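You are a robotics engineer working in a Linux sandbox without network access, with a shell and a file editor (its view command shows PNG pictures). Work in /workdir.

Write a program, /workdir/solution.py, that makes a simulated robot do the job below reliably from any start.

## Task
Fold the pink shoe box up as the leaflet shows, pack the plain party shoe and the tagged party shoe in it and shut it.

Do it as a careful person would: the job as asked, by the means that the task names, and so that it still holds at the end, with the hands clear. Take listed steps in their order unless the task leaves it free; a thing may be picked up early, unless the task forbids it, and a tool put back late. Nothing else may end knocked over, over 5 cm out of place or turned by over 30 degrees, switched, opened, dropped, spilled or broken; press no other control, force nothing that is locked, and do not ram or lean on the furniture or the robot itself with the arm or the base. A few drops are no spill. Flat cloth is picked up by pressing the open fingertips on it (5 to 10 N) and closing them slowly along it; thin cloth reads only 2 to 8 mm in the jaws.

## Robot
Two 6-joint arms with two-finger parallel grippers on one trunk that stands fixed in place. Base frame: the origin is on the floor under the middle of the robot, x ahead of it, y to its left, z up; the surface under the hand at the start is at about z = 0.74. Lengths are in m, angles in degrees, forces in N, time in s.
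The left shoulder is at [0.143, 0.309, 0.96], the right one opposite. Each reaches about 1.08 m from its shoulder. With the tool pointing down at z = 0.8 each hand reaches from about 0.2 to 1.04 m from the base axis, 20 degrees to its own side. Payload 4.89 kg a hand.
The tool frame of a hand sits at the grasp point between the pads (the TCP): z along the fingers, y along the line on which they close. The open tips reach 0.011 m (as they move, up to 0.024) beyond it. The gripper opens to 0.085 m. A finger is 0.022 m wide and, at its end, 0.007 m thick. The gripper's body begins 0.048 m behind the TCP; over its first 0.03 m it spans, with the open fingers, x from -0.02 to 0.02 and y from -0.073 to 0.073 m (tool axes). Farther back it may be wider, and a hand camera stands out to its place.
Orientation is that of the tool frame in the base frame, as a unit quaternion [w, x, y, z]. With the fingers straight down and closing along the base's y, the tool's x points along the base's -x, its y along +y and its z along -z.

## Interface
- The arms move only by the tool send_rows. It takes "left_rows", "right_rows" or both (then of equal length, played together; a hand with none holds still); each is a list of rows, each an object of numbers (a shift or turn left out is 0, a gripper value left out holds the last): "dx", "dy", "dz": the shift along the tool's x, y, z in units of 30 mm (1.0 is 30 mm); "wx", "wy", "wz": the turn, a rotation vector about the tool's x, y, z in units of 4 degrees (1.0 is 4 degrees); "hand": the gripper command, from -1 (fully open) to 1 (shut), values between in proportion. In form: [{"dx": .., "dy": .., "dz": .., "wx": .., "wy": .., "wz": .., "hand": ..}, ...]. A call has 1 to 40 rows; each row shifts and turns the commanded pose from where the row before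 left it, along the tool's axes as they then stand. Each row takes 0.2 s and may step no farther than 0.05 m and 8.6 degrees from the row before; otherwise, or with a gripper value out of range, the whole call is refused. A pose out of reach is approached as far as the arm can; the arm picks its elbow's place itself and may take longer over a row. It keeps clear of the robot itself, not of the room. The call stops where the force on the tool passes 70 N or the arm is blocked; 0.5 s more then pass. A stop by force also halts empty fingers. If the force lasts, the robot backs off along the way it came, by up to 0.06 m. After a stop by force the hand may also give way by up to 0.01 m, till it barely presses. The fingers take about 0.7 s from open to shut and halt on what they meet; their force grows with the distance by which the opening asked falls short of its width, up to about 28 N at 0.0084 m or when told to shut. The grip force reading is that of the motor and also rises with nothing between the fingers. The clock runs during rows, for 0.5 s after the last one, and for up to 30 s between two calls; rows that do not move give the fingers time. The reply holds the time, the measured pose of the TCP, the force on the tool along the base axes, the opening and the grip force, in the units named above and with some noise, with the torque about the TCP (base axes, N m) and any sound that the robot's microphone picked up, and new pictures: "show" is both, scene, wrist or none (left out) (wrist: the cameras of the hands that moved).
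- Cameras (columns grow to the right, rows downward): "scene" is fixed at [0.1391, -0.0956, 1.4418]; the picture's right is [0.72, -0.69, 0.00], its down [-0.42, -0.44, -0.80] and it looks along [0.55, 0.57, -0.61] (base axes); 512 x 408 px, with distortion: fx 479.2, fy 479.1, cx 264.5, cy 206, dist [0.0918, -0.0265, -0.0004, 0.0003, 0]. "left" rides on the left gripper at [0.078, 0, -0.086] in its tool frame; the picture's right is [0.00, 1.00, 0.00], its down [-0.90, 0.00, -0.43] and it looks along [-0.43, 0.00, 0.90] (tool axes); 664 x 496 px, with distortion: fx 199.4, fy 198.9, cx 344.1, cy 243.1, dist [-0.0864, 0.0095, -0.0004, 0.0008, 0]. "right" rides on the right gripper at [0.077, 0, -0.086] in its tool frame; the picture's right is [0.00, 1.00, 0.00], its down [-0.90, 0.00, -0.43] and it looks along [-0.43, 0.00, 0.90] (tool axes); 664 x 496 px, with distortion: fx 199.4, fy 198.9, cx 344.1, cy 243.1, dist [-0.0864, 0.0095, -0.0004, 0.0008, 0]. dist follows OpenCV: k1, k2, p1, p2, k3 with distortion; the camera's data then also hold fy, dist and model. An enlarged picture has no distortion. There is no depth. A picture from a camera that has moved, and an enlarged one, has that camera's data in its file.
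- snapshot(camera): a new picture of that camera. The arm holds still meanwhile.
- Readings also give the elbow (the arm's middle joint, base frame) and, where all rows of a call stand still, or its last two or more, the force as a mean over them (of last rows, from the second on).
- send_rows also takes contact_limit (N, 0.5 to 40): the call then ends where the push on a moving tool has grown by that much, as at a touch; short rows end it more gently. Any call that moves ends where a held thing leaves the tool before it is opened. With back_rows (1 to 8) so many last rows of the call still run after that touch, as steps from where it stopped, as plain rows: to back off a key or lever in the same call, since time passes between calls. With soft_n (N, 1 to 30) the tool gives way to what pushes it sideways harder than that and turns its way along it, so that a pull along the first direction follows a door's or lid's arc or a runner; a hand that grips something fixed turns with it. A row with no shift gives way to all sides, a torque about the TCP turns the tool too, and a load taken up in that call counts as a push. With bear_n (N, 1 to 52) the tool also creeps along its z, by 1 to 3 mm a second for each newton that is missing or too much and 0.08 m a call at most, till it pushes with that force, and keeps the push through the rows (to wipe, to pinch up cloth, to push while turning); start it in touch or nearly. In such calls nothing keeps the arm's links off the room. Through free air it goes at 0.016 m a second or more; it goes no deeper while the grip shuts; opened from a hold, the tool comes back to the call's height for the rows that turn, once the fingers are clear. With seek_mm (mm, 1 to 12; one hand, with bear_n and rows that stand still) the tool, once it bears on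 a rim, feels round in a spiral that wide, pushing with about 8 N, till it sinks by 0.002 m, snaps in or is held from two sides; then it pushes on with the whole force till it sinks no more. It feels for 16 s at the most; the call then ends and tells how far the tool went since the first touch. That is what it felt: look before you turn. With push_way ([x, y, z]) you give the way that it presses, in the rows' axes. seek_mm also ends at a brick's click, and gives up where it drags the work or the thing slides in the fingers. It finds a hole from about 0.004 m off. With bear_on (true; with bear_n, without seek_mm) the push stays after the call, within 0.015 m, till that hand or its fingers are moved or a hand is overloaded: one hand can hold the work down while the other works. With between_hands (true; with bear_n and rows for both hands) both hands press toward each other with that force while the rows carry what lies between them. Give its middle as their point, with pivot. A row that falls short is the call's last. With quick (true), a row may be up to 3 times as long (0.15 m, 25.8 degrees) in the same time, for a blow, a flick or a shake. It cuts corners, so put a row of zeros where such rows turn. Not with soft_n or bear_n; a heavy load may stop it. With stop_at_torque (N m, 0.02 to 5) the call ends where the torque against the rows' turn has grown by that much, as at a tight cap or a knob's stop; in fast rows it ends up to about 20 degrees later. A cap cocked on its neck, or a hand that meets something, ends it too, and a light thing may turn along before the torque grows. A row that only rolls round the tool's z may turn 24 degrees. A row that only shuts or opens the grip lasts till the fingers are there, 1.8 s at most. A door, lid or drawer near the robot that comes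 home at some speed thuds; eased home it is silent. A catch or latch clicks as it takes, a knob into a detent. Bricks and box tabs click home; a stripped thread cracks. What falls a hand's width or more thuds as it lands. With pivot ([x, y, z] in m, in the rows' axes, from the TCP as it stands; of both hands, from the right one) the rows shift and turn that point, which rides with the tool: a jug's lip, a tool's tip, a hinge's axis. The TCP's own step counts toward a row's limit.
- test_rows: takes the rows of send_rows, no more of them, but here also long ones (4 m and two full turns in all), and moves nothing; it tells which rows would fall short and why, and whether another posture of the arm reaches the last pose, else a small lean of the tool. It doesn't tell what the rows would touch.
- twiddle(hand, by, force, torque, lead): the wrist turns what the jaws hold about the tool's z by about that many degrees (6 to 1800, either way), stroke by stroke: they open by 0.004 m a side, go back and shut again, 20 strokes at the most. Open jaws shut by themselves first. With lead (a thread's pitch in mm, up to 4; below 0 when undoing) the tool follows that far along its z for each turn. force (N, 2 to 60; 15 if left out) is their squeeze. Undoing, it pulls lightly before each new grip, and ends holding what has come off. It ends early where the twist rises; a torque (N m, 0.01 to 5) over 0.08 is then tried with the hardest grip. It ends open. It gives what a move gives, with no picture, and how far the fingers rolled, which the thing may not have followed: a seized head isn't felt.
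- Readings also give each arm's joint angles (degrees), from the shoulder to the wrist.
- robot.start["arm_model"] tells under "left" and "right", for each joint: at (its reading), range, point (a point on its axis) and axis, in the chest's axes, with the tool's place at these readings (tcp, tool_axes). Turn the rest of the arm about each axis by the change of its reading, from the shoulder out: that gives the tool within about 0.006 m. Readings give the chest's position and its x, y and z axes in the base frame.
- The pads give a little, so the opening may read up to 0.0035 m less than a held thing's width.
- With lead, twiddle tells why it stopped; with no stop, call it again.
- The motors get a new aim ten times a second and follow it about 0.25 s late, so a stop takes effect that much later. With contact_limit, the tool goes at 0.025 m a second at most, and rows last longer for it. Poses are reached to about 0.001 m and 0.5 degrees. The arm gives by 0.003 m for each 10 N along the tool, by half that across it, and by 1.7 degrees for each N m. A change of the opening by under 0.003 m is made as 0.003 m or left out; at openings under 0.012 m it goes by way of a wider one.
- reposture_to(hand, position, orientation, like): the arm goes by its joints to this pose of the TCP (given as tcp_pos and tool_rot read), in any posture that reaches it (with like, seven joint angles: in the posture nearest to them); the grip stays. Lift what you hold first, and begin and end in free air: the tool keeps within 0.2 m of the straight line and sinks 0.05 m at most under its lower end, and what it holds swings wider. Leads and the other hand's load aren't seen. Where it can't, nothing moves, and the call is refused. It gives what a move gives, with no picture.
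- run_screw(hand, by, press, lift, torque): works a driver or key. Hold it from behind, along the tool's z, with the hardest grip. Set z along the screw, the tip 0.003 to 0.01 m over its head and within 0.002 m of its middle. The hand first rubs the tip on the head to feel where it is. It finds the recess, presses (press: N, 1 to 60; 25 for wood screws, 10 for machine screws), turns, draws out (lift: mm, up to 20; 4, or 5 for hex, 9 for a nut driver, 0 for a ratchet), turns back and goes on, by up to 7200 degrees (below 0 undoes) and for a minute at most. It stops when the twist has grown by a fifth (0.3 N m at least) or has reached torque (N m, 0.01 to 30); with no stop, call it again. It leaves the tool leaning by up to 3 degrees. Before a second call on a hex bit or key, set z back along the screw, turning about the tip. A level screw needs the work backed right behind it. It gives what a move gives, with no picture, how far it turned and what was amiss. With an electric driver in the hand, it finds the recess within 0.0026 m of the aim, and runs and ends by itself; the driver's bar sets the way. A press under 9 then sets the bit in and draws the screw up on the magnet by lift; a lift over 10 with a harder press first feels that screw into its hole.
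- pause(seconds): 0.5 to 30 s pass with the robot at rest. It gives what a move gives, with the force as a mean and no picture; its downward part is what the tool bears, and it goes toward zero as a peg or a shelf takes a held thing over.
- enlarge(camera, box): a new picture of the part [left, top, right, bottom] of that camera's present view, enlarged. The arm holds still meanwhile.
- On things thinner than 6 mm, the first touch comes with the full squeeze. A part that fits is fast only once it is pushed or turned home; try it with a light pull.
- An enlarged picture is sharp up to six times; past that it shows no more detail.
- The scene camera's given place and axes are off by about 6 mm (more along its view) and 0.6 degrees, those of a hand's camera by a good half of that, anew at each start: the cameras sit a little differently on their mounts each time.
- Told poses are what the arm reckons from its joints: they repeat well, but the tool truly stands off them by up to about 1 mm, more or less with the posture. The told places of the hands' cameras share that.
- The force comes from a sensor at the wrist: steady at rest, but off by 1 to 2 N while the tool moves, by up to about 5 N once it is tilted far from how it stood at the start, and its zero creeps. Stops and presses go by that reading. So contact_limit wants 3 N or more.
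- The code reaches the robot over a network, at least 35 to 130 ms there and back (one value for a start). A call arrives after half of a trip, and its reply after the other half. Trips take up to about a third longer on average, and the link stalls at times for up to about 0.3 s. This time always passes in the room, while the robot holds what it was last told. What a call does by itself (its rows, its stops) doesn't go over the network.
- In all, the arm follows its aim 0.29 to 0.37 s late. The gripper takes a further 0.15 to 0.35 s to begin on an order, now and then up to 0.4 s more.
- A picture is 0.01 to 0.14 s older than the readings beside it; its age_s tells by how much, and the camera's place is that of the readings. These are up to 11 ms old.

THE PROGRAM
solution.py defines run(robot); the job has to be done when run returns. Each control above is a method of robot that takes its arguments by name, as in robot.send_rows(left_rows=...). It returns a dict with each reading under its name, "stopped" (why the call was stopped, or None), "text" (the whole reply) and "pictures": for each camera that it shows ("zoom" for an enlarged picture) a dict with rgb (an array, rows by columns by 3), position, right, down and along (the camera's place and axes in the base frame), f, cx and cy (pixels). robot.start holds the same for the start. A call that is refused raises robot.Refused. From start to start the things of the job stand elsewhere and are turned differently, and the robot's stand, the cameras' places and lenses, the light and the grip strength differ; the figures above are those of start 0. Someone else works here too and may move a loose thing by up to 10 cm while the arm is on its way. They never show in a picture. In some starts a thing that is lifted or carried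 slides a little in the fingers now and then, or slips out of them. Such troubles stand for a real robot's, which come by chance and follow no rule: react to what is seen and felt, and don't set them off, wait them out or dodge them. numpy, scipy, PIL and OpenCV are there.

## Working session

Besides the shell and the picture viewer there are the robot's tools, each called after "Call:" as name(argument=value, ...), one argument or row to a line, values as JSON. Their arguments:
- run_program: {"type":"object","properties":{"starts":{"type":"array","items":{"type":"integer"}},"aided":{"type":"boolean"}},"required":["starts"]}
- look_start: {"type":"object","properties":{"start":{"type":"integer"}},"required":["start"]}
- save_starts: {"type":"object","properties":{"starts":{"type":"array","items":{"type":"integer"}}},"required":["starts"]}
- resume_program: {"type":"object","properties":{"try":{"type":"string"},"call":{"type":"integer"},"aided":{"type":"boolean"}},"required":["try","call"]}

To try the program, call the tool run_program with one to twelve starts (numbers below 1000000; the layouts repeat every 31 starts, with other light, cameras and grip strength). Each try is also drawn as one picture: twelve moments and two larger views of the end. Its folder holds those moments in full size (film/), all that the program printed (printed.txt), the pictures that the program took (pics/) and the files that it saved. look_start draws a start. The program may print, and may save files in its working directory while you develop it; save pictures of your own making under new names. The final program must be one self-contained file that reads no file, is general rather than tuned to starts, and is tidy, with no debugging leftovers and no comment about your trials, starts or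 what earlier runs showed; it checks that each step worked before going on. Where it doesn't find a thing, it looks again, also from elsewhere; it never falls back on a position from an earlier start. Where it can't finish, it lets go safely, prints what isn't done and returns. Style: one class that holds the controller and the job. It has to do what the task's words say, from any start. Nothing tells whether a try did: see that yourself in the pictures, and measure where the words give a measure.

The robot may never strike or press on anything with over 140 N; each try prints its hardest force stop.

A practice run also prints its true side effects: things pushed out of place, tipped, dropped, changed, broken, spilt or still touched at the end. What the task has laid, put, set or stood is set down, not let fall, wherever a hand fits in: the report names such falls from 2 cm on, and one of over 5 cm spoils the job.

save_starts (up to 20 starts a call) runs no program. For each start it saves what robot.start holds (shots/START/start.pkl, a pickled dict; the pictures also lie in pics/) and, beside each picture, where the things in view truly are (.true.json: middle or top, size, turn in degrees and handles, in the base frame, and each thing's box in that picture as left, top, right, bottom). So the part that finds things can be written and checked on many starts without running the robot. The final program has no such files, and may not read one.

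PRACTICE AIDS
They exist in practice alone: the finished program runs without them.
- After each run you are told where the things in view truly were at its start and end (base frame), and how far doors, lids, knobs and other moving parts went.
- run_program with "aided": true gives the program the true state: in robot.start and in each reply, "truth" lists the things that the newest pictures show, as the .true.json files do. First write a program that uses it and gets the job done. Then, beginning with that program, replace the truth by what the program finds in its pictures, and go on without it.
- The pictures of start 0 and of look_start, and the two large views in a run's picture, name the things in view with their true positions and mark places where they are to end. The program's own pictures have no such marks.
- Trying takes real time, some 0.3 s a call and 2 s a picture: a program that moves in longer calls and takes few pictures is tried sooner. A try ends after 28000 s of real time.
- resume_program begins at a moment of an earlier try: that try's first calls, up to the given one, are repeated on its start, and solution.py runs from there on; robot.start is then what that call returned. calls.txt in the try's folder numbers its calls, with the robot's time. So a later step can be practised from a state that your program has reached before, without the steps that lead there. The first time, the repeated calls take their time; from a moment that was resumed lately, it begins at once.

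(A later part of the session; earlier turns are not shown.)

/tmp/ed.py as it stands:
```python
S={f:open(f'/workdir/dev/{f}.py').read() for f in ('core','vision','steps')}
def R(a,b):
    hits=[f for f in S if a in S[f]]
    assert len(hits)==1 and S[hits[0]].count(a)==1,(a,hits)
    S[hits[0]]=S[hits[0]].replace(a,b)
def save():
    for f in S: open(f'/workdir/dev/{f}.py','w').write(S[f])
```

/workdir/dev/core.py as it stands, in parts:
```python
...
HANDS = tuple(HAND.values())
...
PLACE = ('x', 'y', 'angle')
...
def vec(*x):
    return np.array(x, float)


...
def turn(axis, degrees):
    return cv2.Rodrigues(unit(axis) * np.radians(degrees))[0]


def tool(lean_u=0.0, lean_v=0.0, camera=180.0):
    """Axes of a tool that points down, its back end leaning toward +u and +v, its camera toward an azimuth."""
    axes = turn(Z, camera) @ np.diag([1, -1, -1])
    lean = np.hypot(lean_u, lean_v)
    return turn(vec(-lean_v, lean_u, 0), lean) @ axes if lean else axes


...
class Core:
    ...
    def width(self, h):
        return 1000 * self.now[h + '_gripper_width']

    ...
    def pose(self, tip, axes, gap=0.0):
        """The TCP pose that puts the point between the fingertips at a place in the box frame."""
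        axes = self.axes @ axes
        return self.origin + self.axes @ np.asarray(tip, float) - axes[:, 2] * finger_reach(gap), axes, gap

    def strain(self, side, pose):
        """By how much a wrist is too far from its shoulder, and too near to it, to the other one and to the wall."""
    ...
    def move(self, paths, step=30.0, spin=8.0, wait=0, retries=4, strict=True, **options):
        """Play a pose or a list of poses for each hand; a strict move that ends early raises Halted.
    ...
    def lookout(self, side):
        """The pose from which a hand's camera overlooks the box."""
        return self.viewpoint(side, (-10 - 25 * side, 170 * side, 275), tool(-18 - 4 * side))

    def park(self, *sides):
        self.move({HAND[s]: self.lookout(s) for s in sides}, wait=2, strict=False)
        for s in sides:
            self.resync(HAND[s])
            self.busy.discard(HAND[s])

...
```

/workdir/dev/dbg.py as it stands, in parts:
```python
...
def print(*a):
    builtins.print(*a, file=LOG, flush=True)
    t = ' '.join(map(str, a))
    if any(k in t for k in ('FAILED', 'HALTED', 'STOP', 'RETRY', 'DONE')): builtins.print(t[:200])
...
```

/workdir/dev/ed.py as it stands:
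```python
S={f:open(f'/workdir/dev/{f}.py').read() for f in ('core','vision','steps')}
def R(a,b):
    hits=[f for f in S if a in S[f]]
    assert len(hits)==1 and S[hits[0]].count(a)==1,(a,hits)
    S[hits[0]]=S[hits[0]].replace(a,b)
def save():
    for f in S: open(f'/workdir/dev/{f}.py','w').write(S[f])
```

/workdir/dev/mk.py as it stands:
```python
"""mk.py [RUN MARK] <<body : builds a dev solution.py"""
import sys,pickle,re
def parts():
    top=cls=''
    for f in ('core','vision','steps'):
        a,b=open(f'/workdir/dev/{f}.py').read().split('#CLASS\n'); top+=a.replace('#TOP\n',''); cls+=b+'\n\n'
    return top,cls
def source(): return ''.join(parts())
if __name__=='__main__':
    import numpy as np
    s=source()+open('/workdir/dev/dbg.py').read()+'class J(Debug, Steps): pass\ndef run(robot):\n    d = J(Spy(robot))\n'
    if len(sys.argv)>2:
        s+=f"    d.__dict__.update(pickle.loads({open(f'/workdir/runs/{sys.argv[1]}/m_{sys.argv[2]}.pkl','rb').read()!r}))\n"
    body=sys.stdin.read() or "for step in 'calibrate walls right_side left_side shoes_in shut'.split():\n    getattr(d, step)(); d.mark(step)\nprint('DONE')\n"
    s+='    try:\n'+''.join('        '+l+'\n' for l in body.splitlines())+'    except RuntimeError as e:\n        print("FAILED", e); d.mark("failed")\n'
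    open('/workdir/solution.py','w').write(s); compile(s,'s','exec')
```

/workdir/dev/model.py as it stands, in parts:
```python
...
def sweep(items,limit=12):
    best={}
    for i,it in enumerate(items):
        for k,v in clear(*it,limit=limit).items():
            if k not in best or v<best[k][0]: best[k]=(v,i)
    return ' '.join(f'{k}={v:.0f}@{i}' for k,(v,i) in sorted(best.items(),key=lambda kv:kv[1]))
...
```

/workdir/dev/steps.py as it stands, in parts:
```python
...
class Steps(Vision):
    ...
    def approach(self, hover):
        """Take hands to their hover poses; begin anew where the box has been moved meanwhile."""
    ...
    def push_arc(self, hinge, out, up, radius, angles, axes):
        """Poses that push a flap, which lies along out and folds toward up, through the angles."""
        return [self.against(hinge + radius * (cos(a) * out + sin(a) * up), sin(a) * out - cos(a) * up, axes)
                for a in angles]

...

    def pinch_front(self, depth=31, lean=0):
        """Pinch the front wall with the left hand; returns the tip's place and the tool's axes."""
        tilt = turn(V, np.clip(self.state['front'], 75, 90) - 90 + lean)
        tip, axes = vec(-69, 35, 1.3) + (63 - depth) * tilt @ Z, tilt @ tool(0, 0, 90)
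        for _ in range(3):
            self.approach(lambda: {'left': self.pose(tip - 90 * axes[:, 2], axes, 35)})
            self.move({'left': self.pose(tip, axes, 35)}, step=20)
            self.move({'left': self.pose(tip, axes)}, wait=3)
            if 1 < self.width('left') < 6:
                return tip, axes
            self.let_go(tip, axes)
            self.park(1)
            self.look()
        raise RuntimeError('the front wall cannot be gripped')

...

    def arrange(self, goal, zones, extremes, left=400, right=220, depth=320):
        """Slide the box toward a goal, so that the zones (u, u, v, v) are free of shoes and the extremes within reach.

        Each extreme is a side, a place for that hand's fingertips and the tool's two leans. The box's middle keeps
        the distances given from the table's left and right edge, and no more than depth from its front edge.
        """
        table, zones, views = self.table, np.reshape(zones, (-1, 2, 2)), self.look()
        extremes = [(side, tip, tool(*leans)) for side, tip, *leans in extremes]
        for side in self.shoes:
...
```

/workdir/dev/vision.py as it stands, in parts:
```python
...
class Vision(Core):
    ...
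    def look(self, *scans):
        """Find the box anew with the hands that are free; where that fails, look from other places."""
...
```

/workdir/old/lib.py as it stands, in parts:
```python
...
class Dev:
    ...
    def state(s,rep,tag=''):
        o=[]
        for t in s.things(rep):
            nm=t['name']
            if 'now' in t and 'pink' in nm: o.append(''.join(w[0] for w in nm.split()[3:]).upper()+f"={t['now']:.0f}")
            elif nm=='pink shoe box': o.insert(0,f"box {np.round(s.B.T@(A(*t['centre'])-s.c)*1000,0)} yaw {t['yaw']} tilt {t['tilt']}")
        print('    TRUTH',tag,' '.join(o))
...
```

```bash
cd /workdir/dev; cat > e.py <<'EOF'
from ed import *
s=S['steps']; a=s.index('    def pinch_front('); b=s.index('    def arrange(')
S['steps']=s[:a]+'''    def on_front(self, lean=0.0):
        """The tip's place and the tool's axes for the left hand on the front wall; over shoes it takes only the rim."""
        tilt = turn(V, np.clip(self.state['front'], 75, 90) - 90 + lean)
        return vec(-69, 35, 1.3) + (32 if self.packed is None else 48) * tilt @ Z, tilt @ tool(0, 0, 90)

    def pinch_front(self, lean=0.0):
        """Pinch the front wall with the left hand, and so lean it in by an angle."""
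        for _ in range(3):
            (seen, _), (tip, axes), gap = self.on_front(), self.on_front(lean), 35 + lean
            self.approach(lambda: {'left': self.pose(seen - 90 * axes[:, 2], axes, gap)})
            self.move({'left': self.pose(seen, axes, gap)}, step=20)
            self.move({'left': self.pose(tip, axes)}, wait=3)
            if 1 < self.width('left') < 6:
                return tip, axes
            self.let_go(tip, axes)
            self.park(1)
            self.look()
        raise RuntimeError('the front wall cannot be gripped')

    def let_go(self, tip, axes):
        self.move({'left': self.pose(tip, axes, 26)}, wait=3)
        self.move({'left': self.pose(tip - 70 * axes[:, 2], axes, 26)})

    def slide(self, goal):
        """Slide the box by its front wall; one that is loose and too near to the shoulder is first leaned in."""
        near = self.strain(1, self.pose(*self.on_front()))[1] > 10
        lean = 106 - min(self.state['front'], 90) if near and 'front' in self.loose else 0
        self.pinch_front(lean)
        paths = {h: [] for h in HANDS}
        for *place, lean in np.linspace([*map(self.state.get, PLACE), lean], [*map(goal.get, PLACE), 0], 9):
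            self.state.update(zip(PLACE, place))
            tip, axes = self.on_front(lean)
            paths['left'].append(self.pose(tip + Z, axes))
            paths['right'].append(self.lookout(-1))
        self.move(paths, step=16, wait=2, strict=False)
        self.let_go(tip, axes)
        self.park(1, -1)

'''+s[b:]
save()
EOF
python3 e.py; cd ..; python3 dev/mk.py </dev/null
```

```text
(no output)
```

Call:
run_program(
  starts=[20],
  aided=true,
)

```text
start 20: the program ran to its end; ended at 269 s after 125 calls; force stops 0; side effects: none; picture: runs/099_start20/film.png
truly, at the start (base frame, m): pink shoe box middle [0.372, 0.426, 0.741], turned -67.0 degrees; plain party shoe middle [0.619, 0.697, 0.76], turned 2.0 degrees; pink shoe box inside top [0.375, 0.427, 0.743], turned -67.0 degrees; tagged party shoe middle [0.578, 0.189, 0.76], turned 2.0 degrees; steel shank middle [0.665, -0.027, 0.779], turned 180.0 degrees; leather sole middle [0.625, -0.105, 0.782], turned 180.0 degrees; sole rest middle [0.625, -0.08, 0.77], turned -180.0 degrees; pink shoe box right inner wall middle [0.454, 0.233, 0.741], turned to 0.0 degrees (shut 90.0, open 0.0); unsoled court shoe middle [0.625, -0.229, 0.83], turned -180.0 degrees; pink shoe box left inner wall middle [0.29, 0.618, 0.741], turned to 0.0 degrees (shut 90.0, open 0.0); pink shoe box right wall top middle [0.44, 0.265, 0.741], turned to 0.0 degrees (shut 90.0, open 0.0); pink shoe box left wall top middle [0.303, 0.587, 0.741], turned to 0.0 degrees (shut 90.0, open 0.0); pink shoe box left back ear middle [0.41, 0.59, 0.741], turned to 0.0 degrees (shut 90.0, open 0.0); pink shoe box right outer wall middle [0.427, 0.297, 0.741], turned to 0.0 degrees (shut 90.0, open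 0.0); pink shoe box left outer wall middle [0.317, 0.555, 0.741], turned to 0.0 degrees (shut 90.0, open 0.0); pink shoe box right back ear middle [0.516, 0.34, 0.741], turned to 0.0 degrees (shut 90.0, open 0.0)
truly, at the end (base frame, m): pink shoe box middle [0.334, 0.452, 0.741], turned -120.0 degrees; plain party shoe middle [0.619, 0.697, 0.76], turned 2.0 degrees; pink shoe box inside top [0.337, 0.45, 0.743], turned -120.0 degrees; tagged party shoe middle [0.578, 0.189, 0.76], turned 2.0 degrees; pink shoe box right lid wing middle [0.375, 0.289, 0.865], turned to 1.3 degrees (shut 90.0, open 0.0); pink shoe box tuck flap middle [0.464, 0.377, 0.952], turned to 1.4 degrees (shut 90.0, open 0.0); pink shoe box left lid wing middle [0.495, 0.499, 0.865], turned to 1.1 degrees (shut 90.0, open 0.0); pink shoe box lid middle [0.435, 0.394, 0.863], turned to 0.9 degrees (shut 90.0, open 0.0); pink shoe box left front ear middle [0.33, 0.608, 0.772], turned to -21.6 degrees (shut 90.0, open 0.0); pink shoe box left back ear middle [0.471, 0.53, 0.77], turned to 0.2 degrees (shut 90.0, open 0.0); pink shoe box left wall top middle [0.42, 0.604, 0.742], turned to -0.2 degrees (shut 90.0, open 0.0); pink shoe box left outer wall middle [0.403, 0.573, 0.742], turned to 0.0 degrees (shut 90.0, open 0.0); pink shoe box right back ear middle [0.336, 0.294, 0.77], turned to 0.1 degrees (shut 90.0, open 0.0); pink shoe box left inner wall middle [0.437, 0.634, 0.742], turned to 0.2 degrees (shut 90.0, open 0.0); pink shoe box front wall middle [0.273, 0.486, 0.773], turned to 89.7 degrees (shut 90.0, open 0.0); pink shoe box back wall middle [0.404, 0.412, 0.771], turned to 68.0 degrees (shut 90.0, open 0.0)
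truly, parts that move: pink shoe box right inner wall turns from 90 (shut) to 0 (open) degrees: 0 at the start, -0.1 to 0 on the way, -0.1 at the end; pink shoe box left inner wall turns from 90 (shut) to 0 (open) degrees: 0 at the start, 0 to 2 on the way, 0.2 at the end; pink shoe box right wall top turns from 90 (shut) to 0 (open) degrees: 0 at the start, -0.2 to 0 on the way, -0.1 at the end; pink shoe box left wall top turns from 90 (shut) to 0 (open) degrees: 0 at the start, -0.7 to 2.3 on the way, -0.2 at the end; pink shoe box left back ear turns from 90 (shut) to 0 (open) degrees: 0 at the start, 0 to 0.3 on the way, 0.2 at the end; pink shoe box right outer wall turns from 90 (shut) to 0 (open) degrees: 0 at the start, 0 to 0.2 on the way, 0.1 at the end; pink shoe box left outer wall turns from 90 (shut) to 0 (open) degrees: 0 at the start, 0 to 5 on the way, 0 at the end; pink shoe box right back ear turns from 90 (shut) to 0 (open) degrees: 0 at the start, 0 to 0.1 on the way, 0.1 at the end
[40] HALTED |l [ 54 -19 3] F[ 5 -2 39] w0.0 err[3 1 0] |r [-101 -85 67] F[ 1 0 -0] w0.0 ## right hand out of reach, approached as far as the arm can: row 12 (row 12: the arm would meet the other arm; 
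[86] HALTED |l [ -9 205 7] F[ 2 -7 35] w0.0 |r [-80 -34 159] F[1 0 1] w0.0 ## right hand out of reach, approached as far as the arm can: row 20 (row 20: the arm would meet the other arm; short by 0.01
[95] RETRY the back wall does not stand
[101] HALTED |l [ -9 205 7] F[ 4 -6 34] w0.0 |r [ 49 -55 218] F[ 1 1 -1] w0.0 ## right hand out of reach, approached as far as the arm can: row 12 (row 12: the arm would meet the other arm; short by 0
[110] RETRY the back wall does not stand
[116] HALTED |l [-10 205 7] F[ 4 -6 34] w0.0 |r [ 53 -54 218] F[ 1 2 -0] w0.0 ## right hand out of reach, approached as far as the arm can: row 12 (row 12: the arm would meet the other arm; short by 0
[125] RETRY the back wall does not stand
FAILED the back wall does not stand
```

```bash
cd /workdir; cut -c1-250 runs/099_start20/log.txt | sed -n 12,40p
```

```text
[51] look 594/645 min0.87 d[0.1 0.1] ERR[1. 1.] 0.1
[51] shoe 1.41 [335.7 146. 0. -24.9 0. ] ERRplain[0.4 3.7 0. ] -3 t0
[51] shoe 1.24 [ -71. -333.3 0. -129.7 0. ]
arrange (630, 10, -45) [372.6 430.3  24.1] -1170.8 -> [408.6 436.3 -14.9] -79.4
[54] look 495/574 min0.83 d[-0.1 -0. ] ERR[0.9 0.9] 0.1
[62] look 737/799 min0.87 d[0.4 2.5] ERR[-0.8 1.4] 0.3
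arrange (630, 10, -45) [409.6 438.6 -14.7] -80.0 -> [406.6 438.6 -15.4] -79.2
[65] look 594/704 min0.81 d[0.6 0. ] ERR[-0.2 1.5] 0.4
[69] NEAR right 78 (260.0, -472.0, 142.0)
[86] HALTED |l [ -9 205 7] F[ 2 -7 35] w0.0 |r [-80 -34 159] F[1 0 1] w0.0 ## right hand out of reach, approached as far as the arm can: row 20 (row 20: the arm would meet the other arm; short by 0.019 m and 3.0 degrees)
[88] |l [-32 213 43] F[ 2 0 -2] w0.0 ## left hand out of reach, approached as far as the arm can: row 2 (row 2: the arm would meet the other arm; short by 0.003 m and 0.0 degrees)
[95] look 637/698 min0.86 d[-70.4 -13.4] ERR[0.7 1.7] 0.2 B=69(68)
[95] RETRY the back wall does not stand
[101] HALTED |l [ -9 205 7] F[ 4 -6 34] w0.0 |r [ 49 -55 218] F[ 1 1 -1] w0.0 ## right hand out of reach, approached as far as the arm can: row 12 (row 12: the arm would meet the other arm; short by 0.009 m and 1.0 degrees)
[110] look 498/555 min0.87 d[-4.3 2.7] ERR[0.2 1.2] -0.1 B=69(68)
[110] RETRY the back wall does not stand
[116] HALTED |l [-10 205 7] F[ 4 -6 34] w0.0 |r [ 53 -54 218] F[ 1 2 -0] w0.0 ## right hand out of reach, approached as far as the arm can: row 12 (row 12: the arm would meet the other arm; short by 0.011 m and 2.0 degrees)
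[125] look 484/543 min0.86 d[-3.9 3.4] ERR[-0.3 0.8] 0.5 B=69(68)
[125] RETRY the back wall does not stand
FAILED the back wall does not stand
=== failed [125] t=269
```

View /workdir/runs/099_start20/film.png

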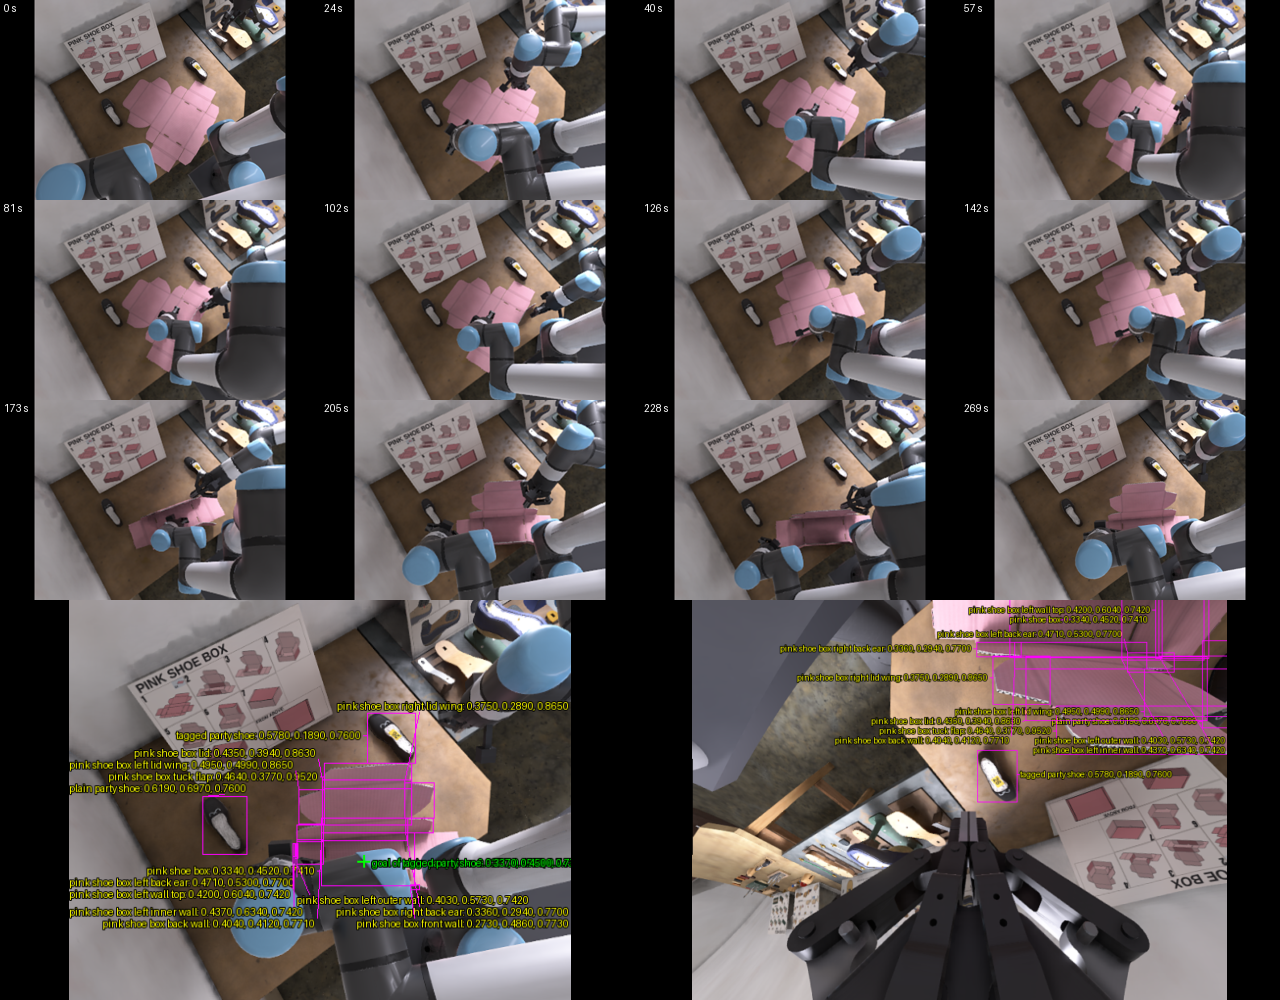

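```bash
cd /workdir/runs; python3 - <<'EOF'
import re,glob
for f in sorted(glob.glob('0[6-9]*/log.txt')):
    L=open(f).read().split('\n'); out=[]
    for i,l in enumerate(L):
        m=re.search(r'look .* d\[\s*(-?[\d.]+)\s+(-?[\d.]+)',l)
        if m and max(abs(float(m.group(1))),abs(float(m.group(2))))>14 and ' T=' not in l: out.append(l.split()[0]+m.group(0).split(' d')[1]+' after:'+L[i-1][:28])
    if out: print(f[:-8],*out[:4],sep=' | ')
EOF
```

```text
064_start15 | [245][-12.9 71.6 after:    n force: [-8.2, -2.67, 6 | [266][476.3 -40.8 after:    , -0.1032, 0.8101] | rig | [266][ 30.1 -214.3 after:[266] look 46/54 min0.00 d[4 | [270][511.8 -59.2 after:[266] look 46/479 min0.07 d[
065_start12 | [213][20. 8. after:[210] fetched |l [287 260 17
081_start43 | [221][17.2 8.1 after:[218] fetched |l [292 252 16
090_start17 | [2][-19.4 -16.3 after:[0] STOP now |r [-52 -28 101
093_start20 | [29][ -9.1 -50.5 after:[27] ## left hand out of rea | [39][ -9.5 -43. after:[37] |l [-22 157 249] F[ 1 -
099_start20 | [95][-70.4 -13.4 after:[88] |l [-32 213 43] F[ 2 0 
```

```bash
cd /workdir/dev; cat > e.py <<'EOF'
from ed import *
R('''        sweep = []
        for a in range(50, 141, 10):
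            k = np.interp(a, (90, 140), (0, 1))
            axes = tool(4 + 11 * k, 31 * k - 51, 120)
            sweep += self.push_arc(hinge + 28 * k * V, U, Z, 218, [a], axes)
        self.move({'right': sweep}, step=20)
        hinge = hinge + 28 * V
        self.move({'right': self.push_arc(hinge, U, Z, 52, [138], axes)}, step=8)
''','''        sweep = []
        for a in range(48, 139, 10):
            k = np.interp(a, (88, 138), (0, 1))
            axes = tool(4 + 11 * k, 31 * k - 51, 120)
            sweep += self.push_arc(hinge + 28 * k * V, U, Z, min(218, 52 + 7 * (138 - a)), [a], axes)
        self.move({'right': sweep[:-2]}, step=20)
        self.move({'right': sweep[-2:]}, step=8)
        hinge = hinge + 28 * V
''')
R('''        """Let go of the card and draw both hands back along their fingers."""
        for h in HANDS:
''','''        """Let go of the card and draw both hands back along their fingers, last the one that holds the box down."""
        for h in sorted(HANDS, key=lambda h: h in self.busy):
''')
save()
EOF
python3 e.py; cd ..; python3 dev/mk.py </dev/null
```

```text
(no output)
```

Call:
run_program(
  starts=[20],
  aided=true,
)

```text
start 20: the program crashed; ended at 430 s after 168 calls; force stops 0; side effects: shoebox is still touched; shoebox right back ear is still touched; shoebox right side is still touched; picture: runs/100_start20/film.png
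truly, at the start (base frame, m): pink shoe box middle [0.372, 0.426, 0.741], turned -67.0 degrees; plain party shoe middle [0.619, 0.697, 0.76], turned 2.0 degrees; pink shoe box inside top [0.375, 0.427, 0.743], turned -67.0 degrees; tagged party shoe middle [0.578, 0.189, 0.76], turned 2.0 degrees; steel shank middle [0.665, -0.027, 0.779], turned 180.0 degrees; leather sole middle [0.625, -0.105, 0.782], turned 180.0 degrees; sole rest middle [0.625, -0.08, 0.77], turned -180.0 degrees; pink shoe box right inner wall middle [0.454, 0.233, 0.741], turned to 0.0 degrees (shut 90.0, open 0.0); unsoled court shoe middle [0.625, -0.229, 0.83], turned -180.0 degrees; pink shoe box left inner wall middle [0.29, 0.618, 0.741], turned to 0.0 degrees (shut 90.0, open 0.0); pink shoe box right wall top middle [0.44, 0.265, 0.741], turned to 0.0 degrees (shut 90.0, open 0.0); pink shoe box left wall top middle [0.303, 0.587, 0.741], turned to 0.0 degrees (shut 90.0, open 0.0); pink shoe box left back ear middle [0.41, 0.59, 0.741], turned to 0.0 degrees (shut 90.0, open 0.0); pink shoe box right outer wall middle [0.427, 0.297, 0.741], turned to 0.0 degrees (shut 90.0, open 0.0); pink shoe box left outer wall middle [0.317, 0.555, 0.741], turned to 0.0 degrees (shut 90.0, open 0.0); pink shoe box right back ear middle [0.516, 0.34, 0.741], turned to 0.0 degrees (shut 90.0, open 0.0)
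truly, at the end (base frame, m): pink shoe box middle [0.547, 0.428, 0.741], turned -87.0 degrees; plain party shoe middle [0.619, 0.697, 0.76], turned 2.0 degrees; pink shoe box inside top [0.551, 0.428, 0.743], turned -87.0 degrees; tagged party shoe middle [0.61, 0.162, 0.764], turned 10.0 degrees; pink shoe box right back ear middle [0.598, 0.324, 0.777], turned to 87.9 degrees (shut 90.0, open 0.0); pink shoe box right outer wall middle [0.555, 0.288, 0.741], turned to 0.0 degrees (shut 90.0, open 0.0); pink shoe box right front ear middle [0.513, 0.321, 0.774], turned to 90.0 degrees (shut 90.0, open 0.0); pink shoe box right wall top middle [0.557, 0.253, 0.742], turned to 0.0 degrees (shut 90.0, open 0.0); pink shoe box front wall middle [0.476, 0.424, 0.773], turned to 85.7 degrees (shut 90.0, open 0.0); pink shoe box back wall middle [0.623, 0.432, 0.772], turned to 78.3 degrees (shut 90.0, open 0.0); pink shoe box left outer wall middle [0.539, 0.567, 0.742], turned to 0.1 degrees (shut 90.0, open 0.0); pink shoe box right inner wall middle [0.559, 0.219, 0.742], turned to -0.0 degrees (shut 90.0, open 0.0); pink shoe box left front ear middle [0.456, 0.556, 0.771], turned to -24.0 degrees (shut 90.0, open 0.0); pink shoe box left back ear middle [0.626, 0.566, 0.769], turned to -21.9 degrees (shut 90.0, open 0.0); pink shoe box right lid wing middle [0.649, 0.313, 0.871], turned to 0.9 degrees (shut 90.0, open 0.0); pink shoe box left wall top middle [0.537, 0.602, 0.742], turned to -0.7 degrees (shut 90.0, open 0.0)
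truly, parts that move: pink shoe box right inner wall turns from 90 (shut) to 0 (open) degrees: 0 at the start, -0.1 to 0 on the way, -0 at the end; pink shoe box left inner wall turns from 90 (shut) to 0 (open) degrees: 0 at the start, 0 to 1.9 on the way, 0.6 at the end; pink shoe box right wall top turns from 90 (shut) to 0 (open) degrees: 0 at the start, -0.1 to 0 on the way, 0 at the end; pink shoe box left wall top turns from 90 (shut) to 0 (open) degrees: 0 at the start, -0.8 to 2.3 on the way, -0.7 at the end; pink shoe box left back ear turns from 90 (shut) to 0 (open) degrees: 0 at the start, -49.7 to 0.2 on the way, -21.9 at the end; pink shoe box right outer wall turns from 90 (shut) to 0 (open) degrees: 0 at the start, 0 to 0.9 on the way, 0 at the end; pink shoe box left outer wall turns from 90 (shut) to 0 (open) degrees: 0 at the start, 0 to 5.1 on the way, 0.1 at the end; pink shoe box right back ear turns from 90 (shut) to 0 (open) degrees: 0 at the start, -49.7 to 156.4 on the way, 87.9 at the end
[40] HALTED |l [ 53 -20 3] F[ 4 -1 39] w0.0 err[3 1 0] |r [-101 -85 67] F[ 1 1 -0] w0.0 ## right hand out of reach, approached as far as the arm can: row 12 (row 12: the arm would meet the other arm; 
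Traceback (most recent call last):
  File "solution.py", line 1408, in run
    getattr(d, step)(); d.mark(step)
    ~~~~~~~~~~~~~~~~^^
  File "solution.py", line 1265, in right_side
    self.build_side(-1)
    ~~~~~~~~~~~~~~~^^^^
  File "solution.py", line 982, in build_side
    self.achieve(lambda: self.fold_side(side), lambda: self.locked(h), f'the {h} wall is not locked')
    ~~~~~~~~~~~~^^^^^^^^^^^^^^^^^^^^^^^^^^^^^^^^^^^^^^^^^^^^^^^^^^^^^^^^^^^^^^^^^^^^^^^^^^^^^^^^^^^^^
  File "solution.py", line 1393, in achieve
    super().achieve(step, check, failure)
    ~~~~~~~~~~~~~~~^^^^^^^^^^^^^^^^^^^^^^
  File "solution.py", line 665, in achieve
    self.attempt(step)
    ~~~~~~~~~~~~^^^^^^
  File "solution.py", line 658, in attempt
    step(*arguments)
    ~~~~^^^^^^^^^^^^
  File "solution.py", line 982, in <lambda>
    self.achieve(lambda: self.fold_side(side), lambda: self.locked(h), f'the {h} wall is not locked')
                         ~~~~~~~~~~~~~~^^^^^^
  File "solution.py", line 959, in fold_side
    self.hold_base(-side)
    ~~~~~~~~~~~~~~^^^^^^^
  File "solution.py", line 877, in hold_base
    self.hold(HAND[side], vec(-4, side * 40, 2.6), tool(0, side * 15, 180 - 90 * side), (-36, side * 50, 117))
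    ~~~~~~~~~^^^^^^^^^^^^^^^^^^^^^^^^^^^^^^^^^^^^^^^^^^^^^^^^^^^^^^^^^^^^^^^^^^^^^^^^^^^^^^^^^^^^^^^^^^^^^^^^^
  File "solution.py", line 652, in hold
    self.look()
    ~~~~~~~~~^^
  File "solution.py", line 492, in look
    state = self.locate(views, scans) or self.locate(views, scans, wide=True)
            ~~~~~~~~~~~^^^^^^^^^^^^^^
  File "solution.py", line 482, in locate
    state, counts = self.refine(state, views, {**dict.fromkeys(PLACE, 10), **dict.fromkeys(sorted(self.loose), 5)})
                    ~~~~~~~~~~~^^^^^^^^^^^^^^^^^^^^^^^^^^^^^^^^^^^^^^^^^^^^^^^^^^^^^^^^^^^^^^^^^^^^^^^^^^^^^^^^^^^^
  File "solution.py", line 457, in refine
    errors = np.concatenate(misfit(x))
ValueError: need at least one array to concatenate
```

```bash
cd /workdir; cut -c1-200 runs/100_start20/log.txt | sed -n 18,50p
```

```text
arrange (630, 10, -45) [406.2 440.5 -15.6] -79.2 -> [406.2 440.5 -15.6] -79.2
[65] look 624/699 min0.86 d[ 0.5 -0.2] ERR[0.3 1.3] 0.5
[69] NEAR right 77 (252.0, -473.0, 141.0)
[89] back bent |l [-10 205 7] F[ 2 -5 34] w0.0 |r [ 23 -30 25] F[ 2 -2 14] w0.0 err[ 3 -0 8]
[94] look 697/792 min0.84 d[-9.1 7.1] ERR[-0.1 1.8] 0.3 B=92
=== walls [94] t=225
[96] look 699/789 min0.84 d[-0. -0.] ERR[-0.1 1.7] 0.2
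[96] shoe 0.88 [-115.6 431.7 0. 5.8 0. ]
[96] shoe 1.14 [-161.8 -142.2 0. 108.2 0. ]
arrange (640, 0, -46) [399.3 449.7 -13.8] -1005.6 -> [543.3 422.7   5. ] -144.3
[99] look 425/495 min0.83 d[ 0.2 -0.3] ERR[0.1 1.4] 0.2
[107] look 700/826 min0.74 d[ 0.7 -0.2] ERR[0.2 1.6] 0.1
arrange (640, 0, -46) [544.1 422.6   5.1] -144.2 -> [544.1 422.6   5.1] -144.2
[110] look 457/572 min0.78 d[-0.1 -0.4] ERR[0.1 1.2] 0.0
[114] look 262/372 min0.70 d[ 4.4 -0.7] ERR[4.7 0.8] -0.2
[117] ear |l [-8 40 5] F[-6 -4 39] w0.0 |r [ 40 -66 24] F[ 0 0 -0] w0.0
[120] look 293/387 min0.76 d[-0.1 -0. ] ERR[ 4.4 -0.2] -0.2 RBE=96(93)
[123] ear |l [-7 41 5] F[-4 -3 39] w0.0 |r [-40 -65 24] F[ 1 -1 1] w0.0
[126] look 346/385 min0.90 d[-3.4 0.6] ERR[0. 0.5] -0.1 RFE=95(92)
lifted -7.1 [ 0.  -0.9 -0.2] centre -15.1 low 38.0
[137] NEAR right 53 (136.0, -575.0, 209.0)
[146] pressed 0 |r [ 37 -105 9] F[-4 -9 40] w8.4
[148] pressed 0 |r [ 37 -106 9] F[ -3 -13 50] w4.4
[150] pressed 0 |r [ 37 -104 9] F[ -2 -10 53] w8.4
[152] pressed 0 |r [ 37 -104 8] F[-0 -9 51] w8.0
[154] look 108/153 min0.70 d[3.7 4.3] ERR[1.4 1. ] 0.7 RBE=96(88) RI=90(-0) RO=90(1) RT=90(0)
[156] look 311/349 min0.89 d[3.2 4.7] ERR[0.8 0.4] 0.3 RI=90(-0) RO=23(1) RT=71(0)
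[158] look 111/160 min0.69 d[0.2 1.2] ERR[0.9 1.7] 0.7 RBE=103(88) RI=90(-0) RO=23(1) RT=71(0)
[160] look 307/350 min0.87 d[0.4 0.6] ERR[1.2 1.1] 0.3 RI=93(-0) RO=23(1) RT=63(0)
[162] look 112/164 min0.68 d[0.1 1.2] ERR[1.2 2.2] 0.6 RBE=129(88) RI=93(-0) RO=23(1) RT=63(0)
[164] look 319/356 min0.89 d[-0.2 0.3] ERR[1. 1.3] 0.3 RBE=99(88) RI=92(-0) RO=22(1) RT=58(0)
```

```bash
cd /workdir; wc -l dev/core.py dev/vision.py dev/steps.py dev/dbg.py; cat dev/core.py
```

```text
  246 dev/core.py
  385 dev/vision.py
  666 dev/steps.py
  103 dev/dbg.py
 1400 total
"""Folds the shoe box from its flat blank, packs both shoes and shuts it.

Lengths are in mm, angles in degrees. The box frame has u from the front wall toward the lid, v to the left and z up
from the table; a side is 1 for left and -1 for right.
"""
import re
from contextlib import suppress
from itertools import product

import cv2
import numpy as np
from scipy.spatial.transform import Rotation

HAND = {1: 'left', -1: 'right'}
HANDS = tuple(HAND.values())
U, V, Z = np.eye(3)
TABLE = 740.0
PLACE = ('x', 'y', 'angle')
LID_HINGE = np.array([70.5, 0, 64.3])
FLAPS, EARS_OUT, LID, TUCK = (-70, 70, -241, 241), (-132, 135, -185, 185), (132, 250, -150, 150), (250, 323, -92, 92)


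def vec(*x):
    return np.array(x, float)


def unit(v):
    return np.asarray(v, float) / np.linalg.norm(v)


def sin(a):
    return np.sin(np.radians(a))


def cos(a):
    return np.cos(np.radians(a))


def wrap(a):
    return (a + 180) % 360 - 180


def turn(axis, degrees):
    return cv2.Rodrigues(unit(axis) * np.radians(degrees))[0]


def tool(lean_u=0.0, lean_v=0.0, camera=180.0):
    """Axes of a tool that points down, its back end leaning toward +u and +v, its camera toward an azimuth."""
    axes = turn(Z, camera) @ np.diag([1, -1, -1])
    lean = np.hypot(lean_u, lean_v)
    return turn(vec(-lean_v, lean_u, 0), lean) @ axes if lean else axes


def swing(first, last, count):
    """Orientations from one to another on which the camera never faces ahead, where the wrist has its stop."""
    ends = []
    for axes in (first, last):
        across = np.cross(-Z, axes[:, 2])
        lean = across * np.arctan2(np.linalg.norm(across), -axes[2, 2]) / max(np.linalg.norm(across), 1e-9)
        x = Rotation.from_rotvec(-lean).apply(axes[:, 0])
        ends.append([*lean, np.arctan2(x[1], x[0]) % (2 * np.pi)])
    way = np.linspace(*ends, count + 1)
    return Rotation.from_rotvec(way[:, :3]) * Rotation.from_rotvec(way[:, 3:] * Z) * Rotation.from_rotvec(np.pi * U)


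def finger_reach(gap):
    """How far the fingertips reach beyond the TCP at an opening."""
    return np.sqrt(57.5 ** 2 - (gap / 2 - 5.7) ** 2) - 33.3


class Halted(RuntimeError):
    """A move ended before its goal."""


#CLASS
class Core:
    def __init__(self, robot):
        self.robot = robot
        self.now = robot.start
        self.aim, self.clicks = {}, 0
        self.gap = {h: min(85.0, self.width(h)) for h in HANDS}
        for h in HANDS:
            self.resync(h)
        self.state = dict.fromkeys(PLACE + tuple(PANELS), 0.0)
        self.loose, self.busy = set(), set()
        self.shoulders = {side: 1000 * np.add(self.now['arm_model'][h]['point'][0], self.now['chest position'])
                          for side, h in HAND.items()}
        self.table, self.shoes, self.packed = dict(left=np.inf, origin=self.origin, axes=self.axes), {}, None
        self.greys = {h: [] for h in HANDS}

    # Moving the hands

    @property
    def origin(self):
        return vec(self.state['x'], self.state['y'], TABLE)

    @property
    def axes(self):
        return turn(Z, self.state['angle'])

    def measured(self, h):
        w, x, y, z = self.now[h + '_tool_rot']
        return 1000 * np.array(self.now[h + '_tcp_pos']), Rotation.from_quat([x, y, z, w]).as_matrix()

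    def resync(self, h):
        self.aim[h] = self.measured(h)

    def width(self, h):
        return 1000 * self.now[h + '_gripper_width']

    def tip(self, h):
        p, axes = self.measured(h)
        return self.axes.T @ (p + axes[:, 2] * finger_reach(self.width(h)) - self.origin)

    def force(self, h):
        return self.axes.T @ np.array(self.now[h + '_force'])

    def pose(self, tip, axes, gap=0.0):
        """The TCP pose that puts the point between the fingertips at a place in the box frame."""
        axes = self.axes @ axes
        return self.origin + self.axes @ np.asarray(tip, float) - axes[:, 2] * finger_reach(gap), axes, gap

    def strain(self, side, pose):
        """By how much a wrist is too far from its shoulder, and too near to it, to the other one and to the wall."""
        p, axes, _ = pose
        centre, across = (p - 242 * axes[:, 2] - self.shoulders[s] for s in (side, -side))
        radius = max(np.hypot(*centre[:2]), 134)
        aside = turn(Z, np.degrees(np.arctan2(centre[1], centre[0]) + side * np.arcsin(134 / radius))) @ V
        wrist = centre + 100 * unit(np.cross(aside, axes[:, 2])) + 134 * side * aside
        room = self.table['left'] - (self.shoulders[side] + wrist - self.table['origin']) @ self.table['axes'][:, 1]
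        return np.maximum((np.linalg.norm(wrist) - 785, 310 - radius, 325 - np.hypot(*across[:2]), 76 - room), 0)

    def easiest(self, side, *ways):
        """Of several places of the fingertips, each with the tool's axes, the first that strains the arm least."""
        tip, axes = min(ways, key=lambda way: self.strain(side, self.pose(*way)).sum())
        return vec(*tip), axes

    def viewpoint(self, side, tip, axes):
        """A pose to take a picture from, shifted as far as the arm's reach demands."""
        p, axes, gap = pose = self.pose(tip, axes)
        far, near, across, _ = self.strain(side, pose)
        own, other = (unit((p - self.shoulders[s]) * (1, 1, 0)) for s in (side, -side))
        return p + (near - far) * own + 1.3 * across * other, axes, gap

    def rows(self, paths, step, spin):
        """The rows for each hand, and for each row the number of the pose that it heads for."""
        at = {h: self.aim[h] + (self.gap[h],) for h in paths}
        rows, heads = {h: [] for h in paths}, []
        for i, goal in enumerate(dict(zip(paths, poses)) for poses in zip(*paths.values())):
            count = max(1, *(int(np.ceil(np.linalg.norm(goal[h][0] - at[h][0]) / step - 1e-6)) for h in paths))
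            while True:
                turns = {h: swing(at[h][1], goal[h][1], count) for h in paths}
                largest = max(np.degrees((r[:-1].inv() * r[1:]).magnitude().max()) for r in turns.values())
                if largest <= spin:
                    break
                count = int(np.ceil(count * largest / spin))
            for h, r in turns.items():
                shifts = r[:-1].inv().apply((goal[h][0] - at[h][0]) / count / 30)
                twists = (r[:-1].inv() * r[1:]).as_rotvec(degrees=True) / 4
                hands = np.clip(1 - 2 * np.linspace(at[h][2], goal[h][2], count + 1)[1:] / 85, -1, 1)
                rows[h] += [dict(zip(('dx', 'dy', 'dz', 'wx', 'wy', 'wz', 'hand'), values))
                            for values in np.column_stack([shifts, twists, hands]).tolist()]
            at = goal
            heads += [i] * count
        return rows, heads

    def move(self, paths, step=30.0, spin=8.0, wait=0, retries=4, strict=True, **options):
        """Play a pose or a list of poses for each hand; a strict move that ends early raises Halted.

        Card that slides between the fingers makes the robot stop as if a load had slipped out, and the move goes on.
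        """
        paths = {h: p if isinstance(p, list) else [p] for h, p in paths.items()}
        count = max(map(len, paths.values()))
        paths = {h: p + p[-1:] * (count - len(p)) for h, p in paths.items()}
        rows, heads = self.rows(paths, step, spin)
        for h, p in paths.items():
            rows[h] += [{}] * wait
            self.aim[h], self.gap[h] = p[-1][:2], p[-1][2]
        for i in range(0, len(heads) + wait, 40):
            self.now = self.robot.send_rows(**{h + '_rows': r[i:i + 40] for h, r in rows.items()}, **options)
            self.clicks += self.now['text'].count('click')
            stop = self.now['stopped'] or ''
            if stop or 'short by' in self.now['text']:
                row = re.search(r'row (\d+)', stop)
                head = heads[min(i + int(row.group(1)) - 1, len(heads) - 1)] if row else 0
                for h, p in paths.items():
                    self.resync(h)
                    self.gap[h] = p[head][2]
                if retries and 'left the tool' in stop:
                    rest = {h: p[head:] for h, p in paths.items()}
                    return self.move(rest, step, spin, wait, retries - 1, strict, **options)
                if strict:
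                    raise Halted(stop or 'a pose is out of reach')
                return

    def grip(self, h, gap, wait=2):
        self.move({h: self.aim[h] + (gap,)}, wait=wait)

    def shift(self, h, by, **options):
        """Shift a hand that may be pressing on something, and take its aim anew in free air."""
        self.move({h: (self.aim[h][0] + self.axes @ by, self.aim[h][1], self.gap[h])}, strict=False, **options)
        self.resync(h)
        self.busy.discard(h)

    def dwell(self, seconds):
        self.now = self.robot.pause(seconds=seconds)

    def bear(self, h, newtons, seconds, stay=False):
        """Push straight down with a force."""
        for _ in range(4):
            self.now = self.robot.send_rows(**{h + '_rows': [{}] * round(5 * seconds)}, bear_n=newtons, bear_on=stay,
                                            push_way=(self.aim[h][1].T @ -Z).tolist())
            self.clicks += self.now['text'].count('click')
            self.resync(h)
            if 'left the tool' not in (self.now['stopped'] or ''):
                break

    def press(self, h, tip, axes, newtons):
        """Set the fingertips on a flat part of the card and leave them pressing there."""
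        self.move({h: self.pose(tip + 30 * Z, axes)}, step=25, wait=1)
        self.resync(h)
        self.move({h: self.pose(tip + 8 * Z, axes)}, step=25)
        self.bear(h, newtons, 1.6, stay=True)
        self.busy.add(h)

    def lookout(self, side):
        """The pose from which a hand's camera overlooks the box."""
        return self.viewpoint(side, (-10 - 25 * side, 170 * side, 275), tool(-18 - 4 * side))

    def park(self, *sides):
        self.move({HAND[s]: self.lookout(s) for s in sides}, wait=2, strict=False)
        for s in sides:
            self.resync(HAND[s])
            self.busy.discard(HAND[s])

    def retreat(self):
        """Let go of the card and draw both hands back along their fingers, last the one that holds the box down."""
        for h in sorted(HANDS, key=lambda h: h in self.busy):
            self.resync(h)
            if self.tip(h)[2] < 240:
                p, axes = self.aim[h]
                gap = self.width(h) + 14 * (self.width(h) > 1)
                self.move({h: (p - 3 * axes[:, 2], axes, min(gap, 85))}, wait=3, strict=False)
                self.shift(h, -110 * axes[:, 2] @ self.axes)
                self.shift(h, max(0, 275 - self.tip(h)[2]) * Z)
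        self.park(1, -1)
```

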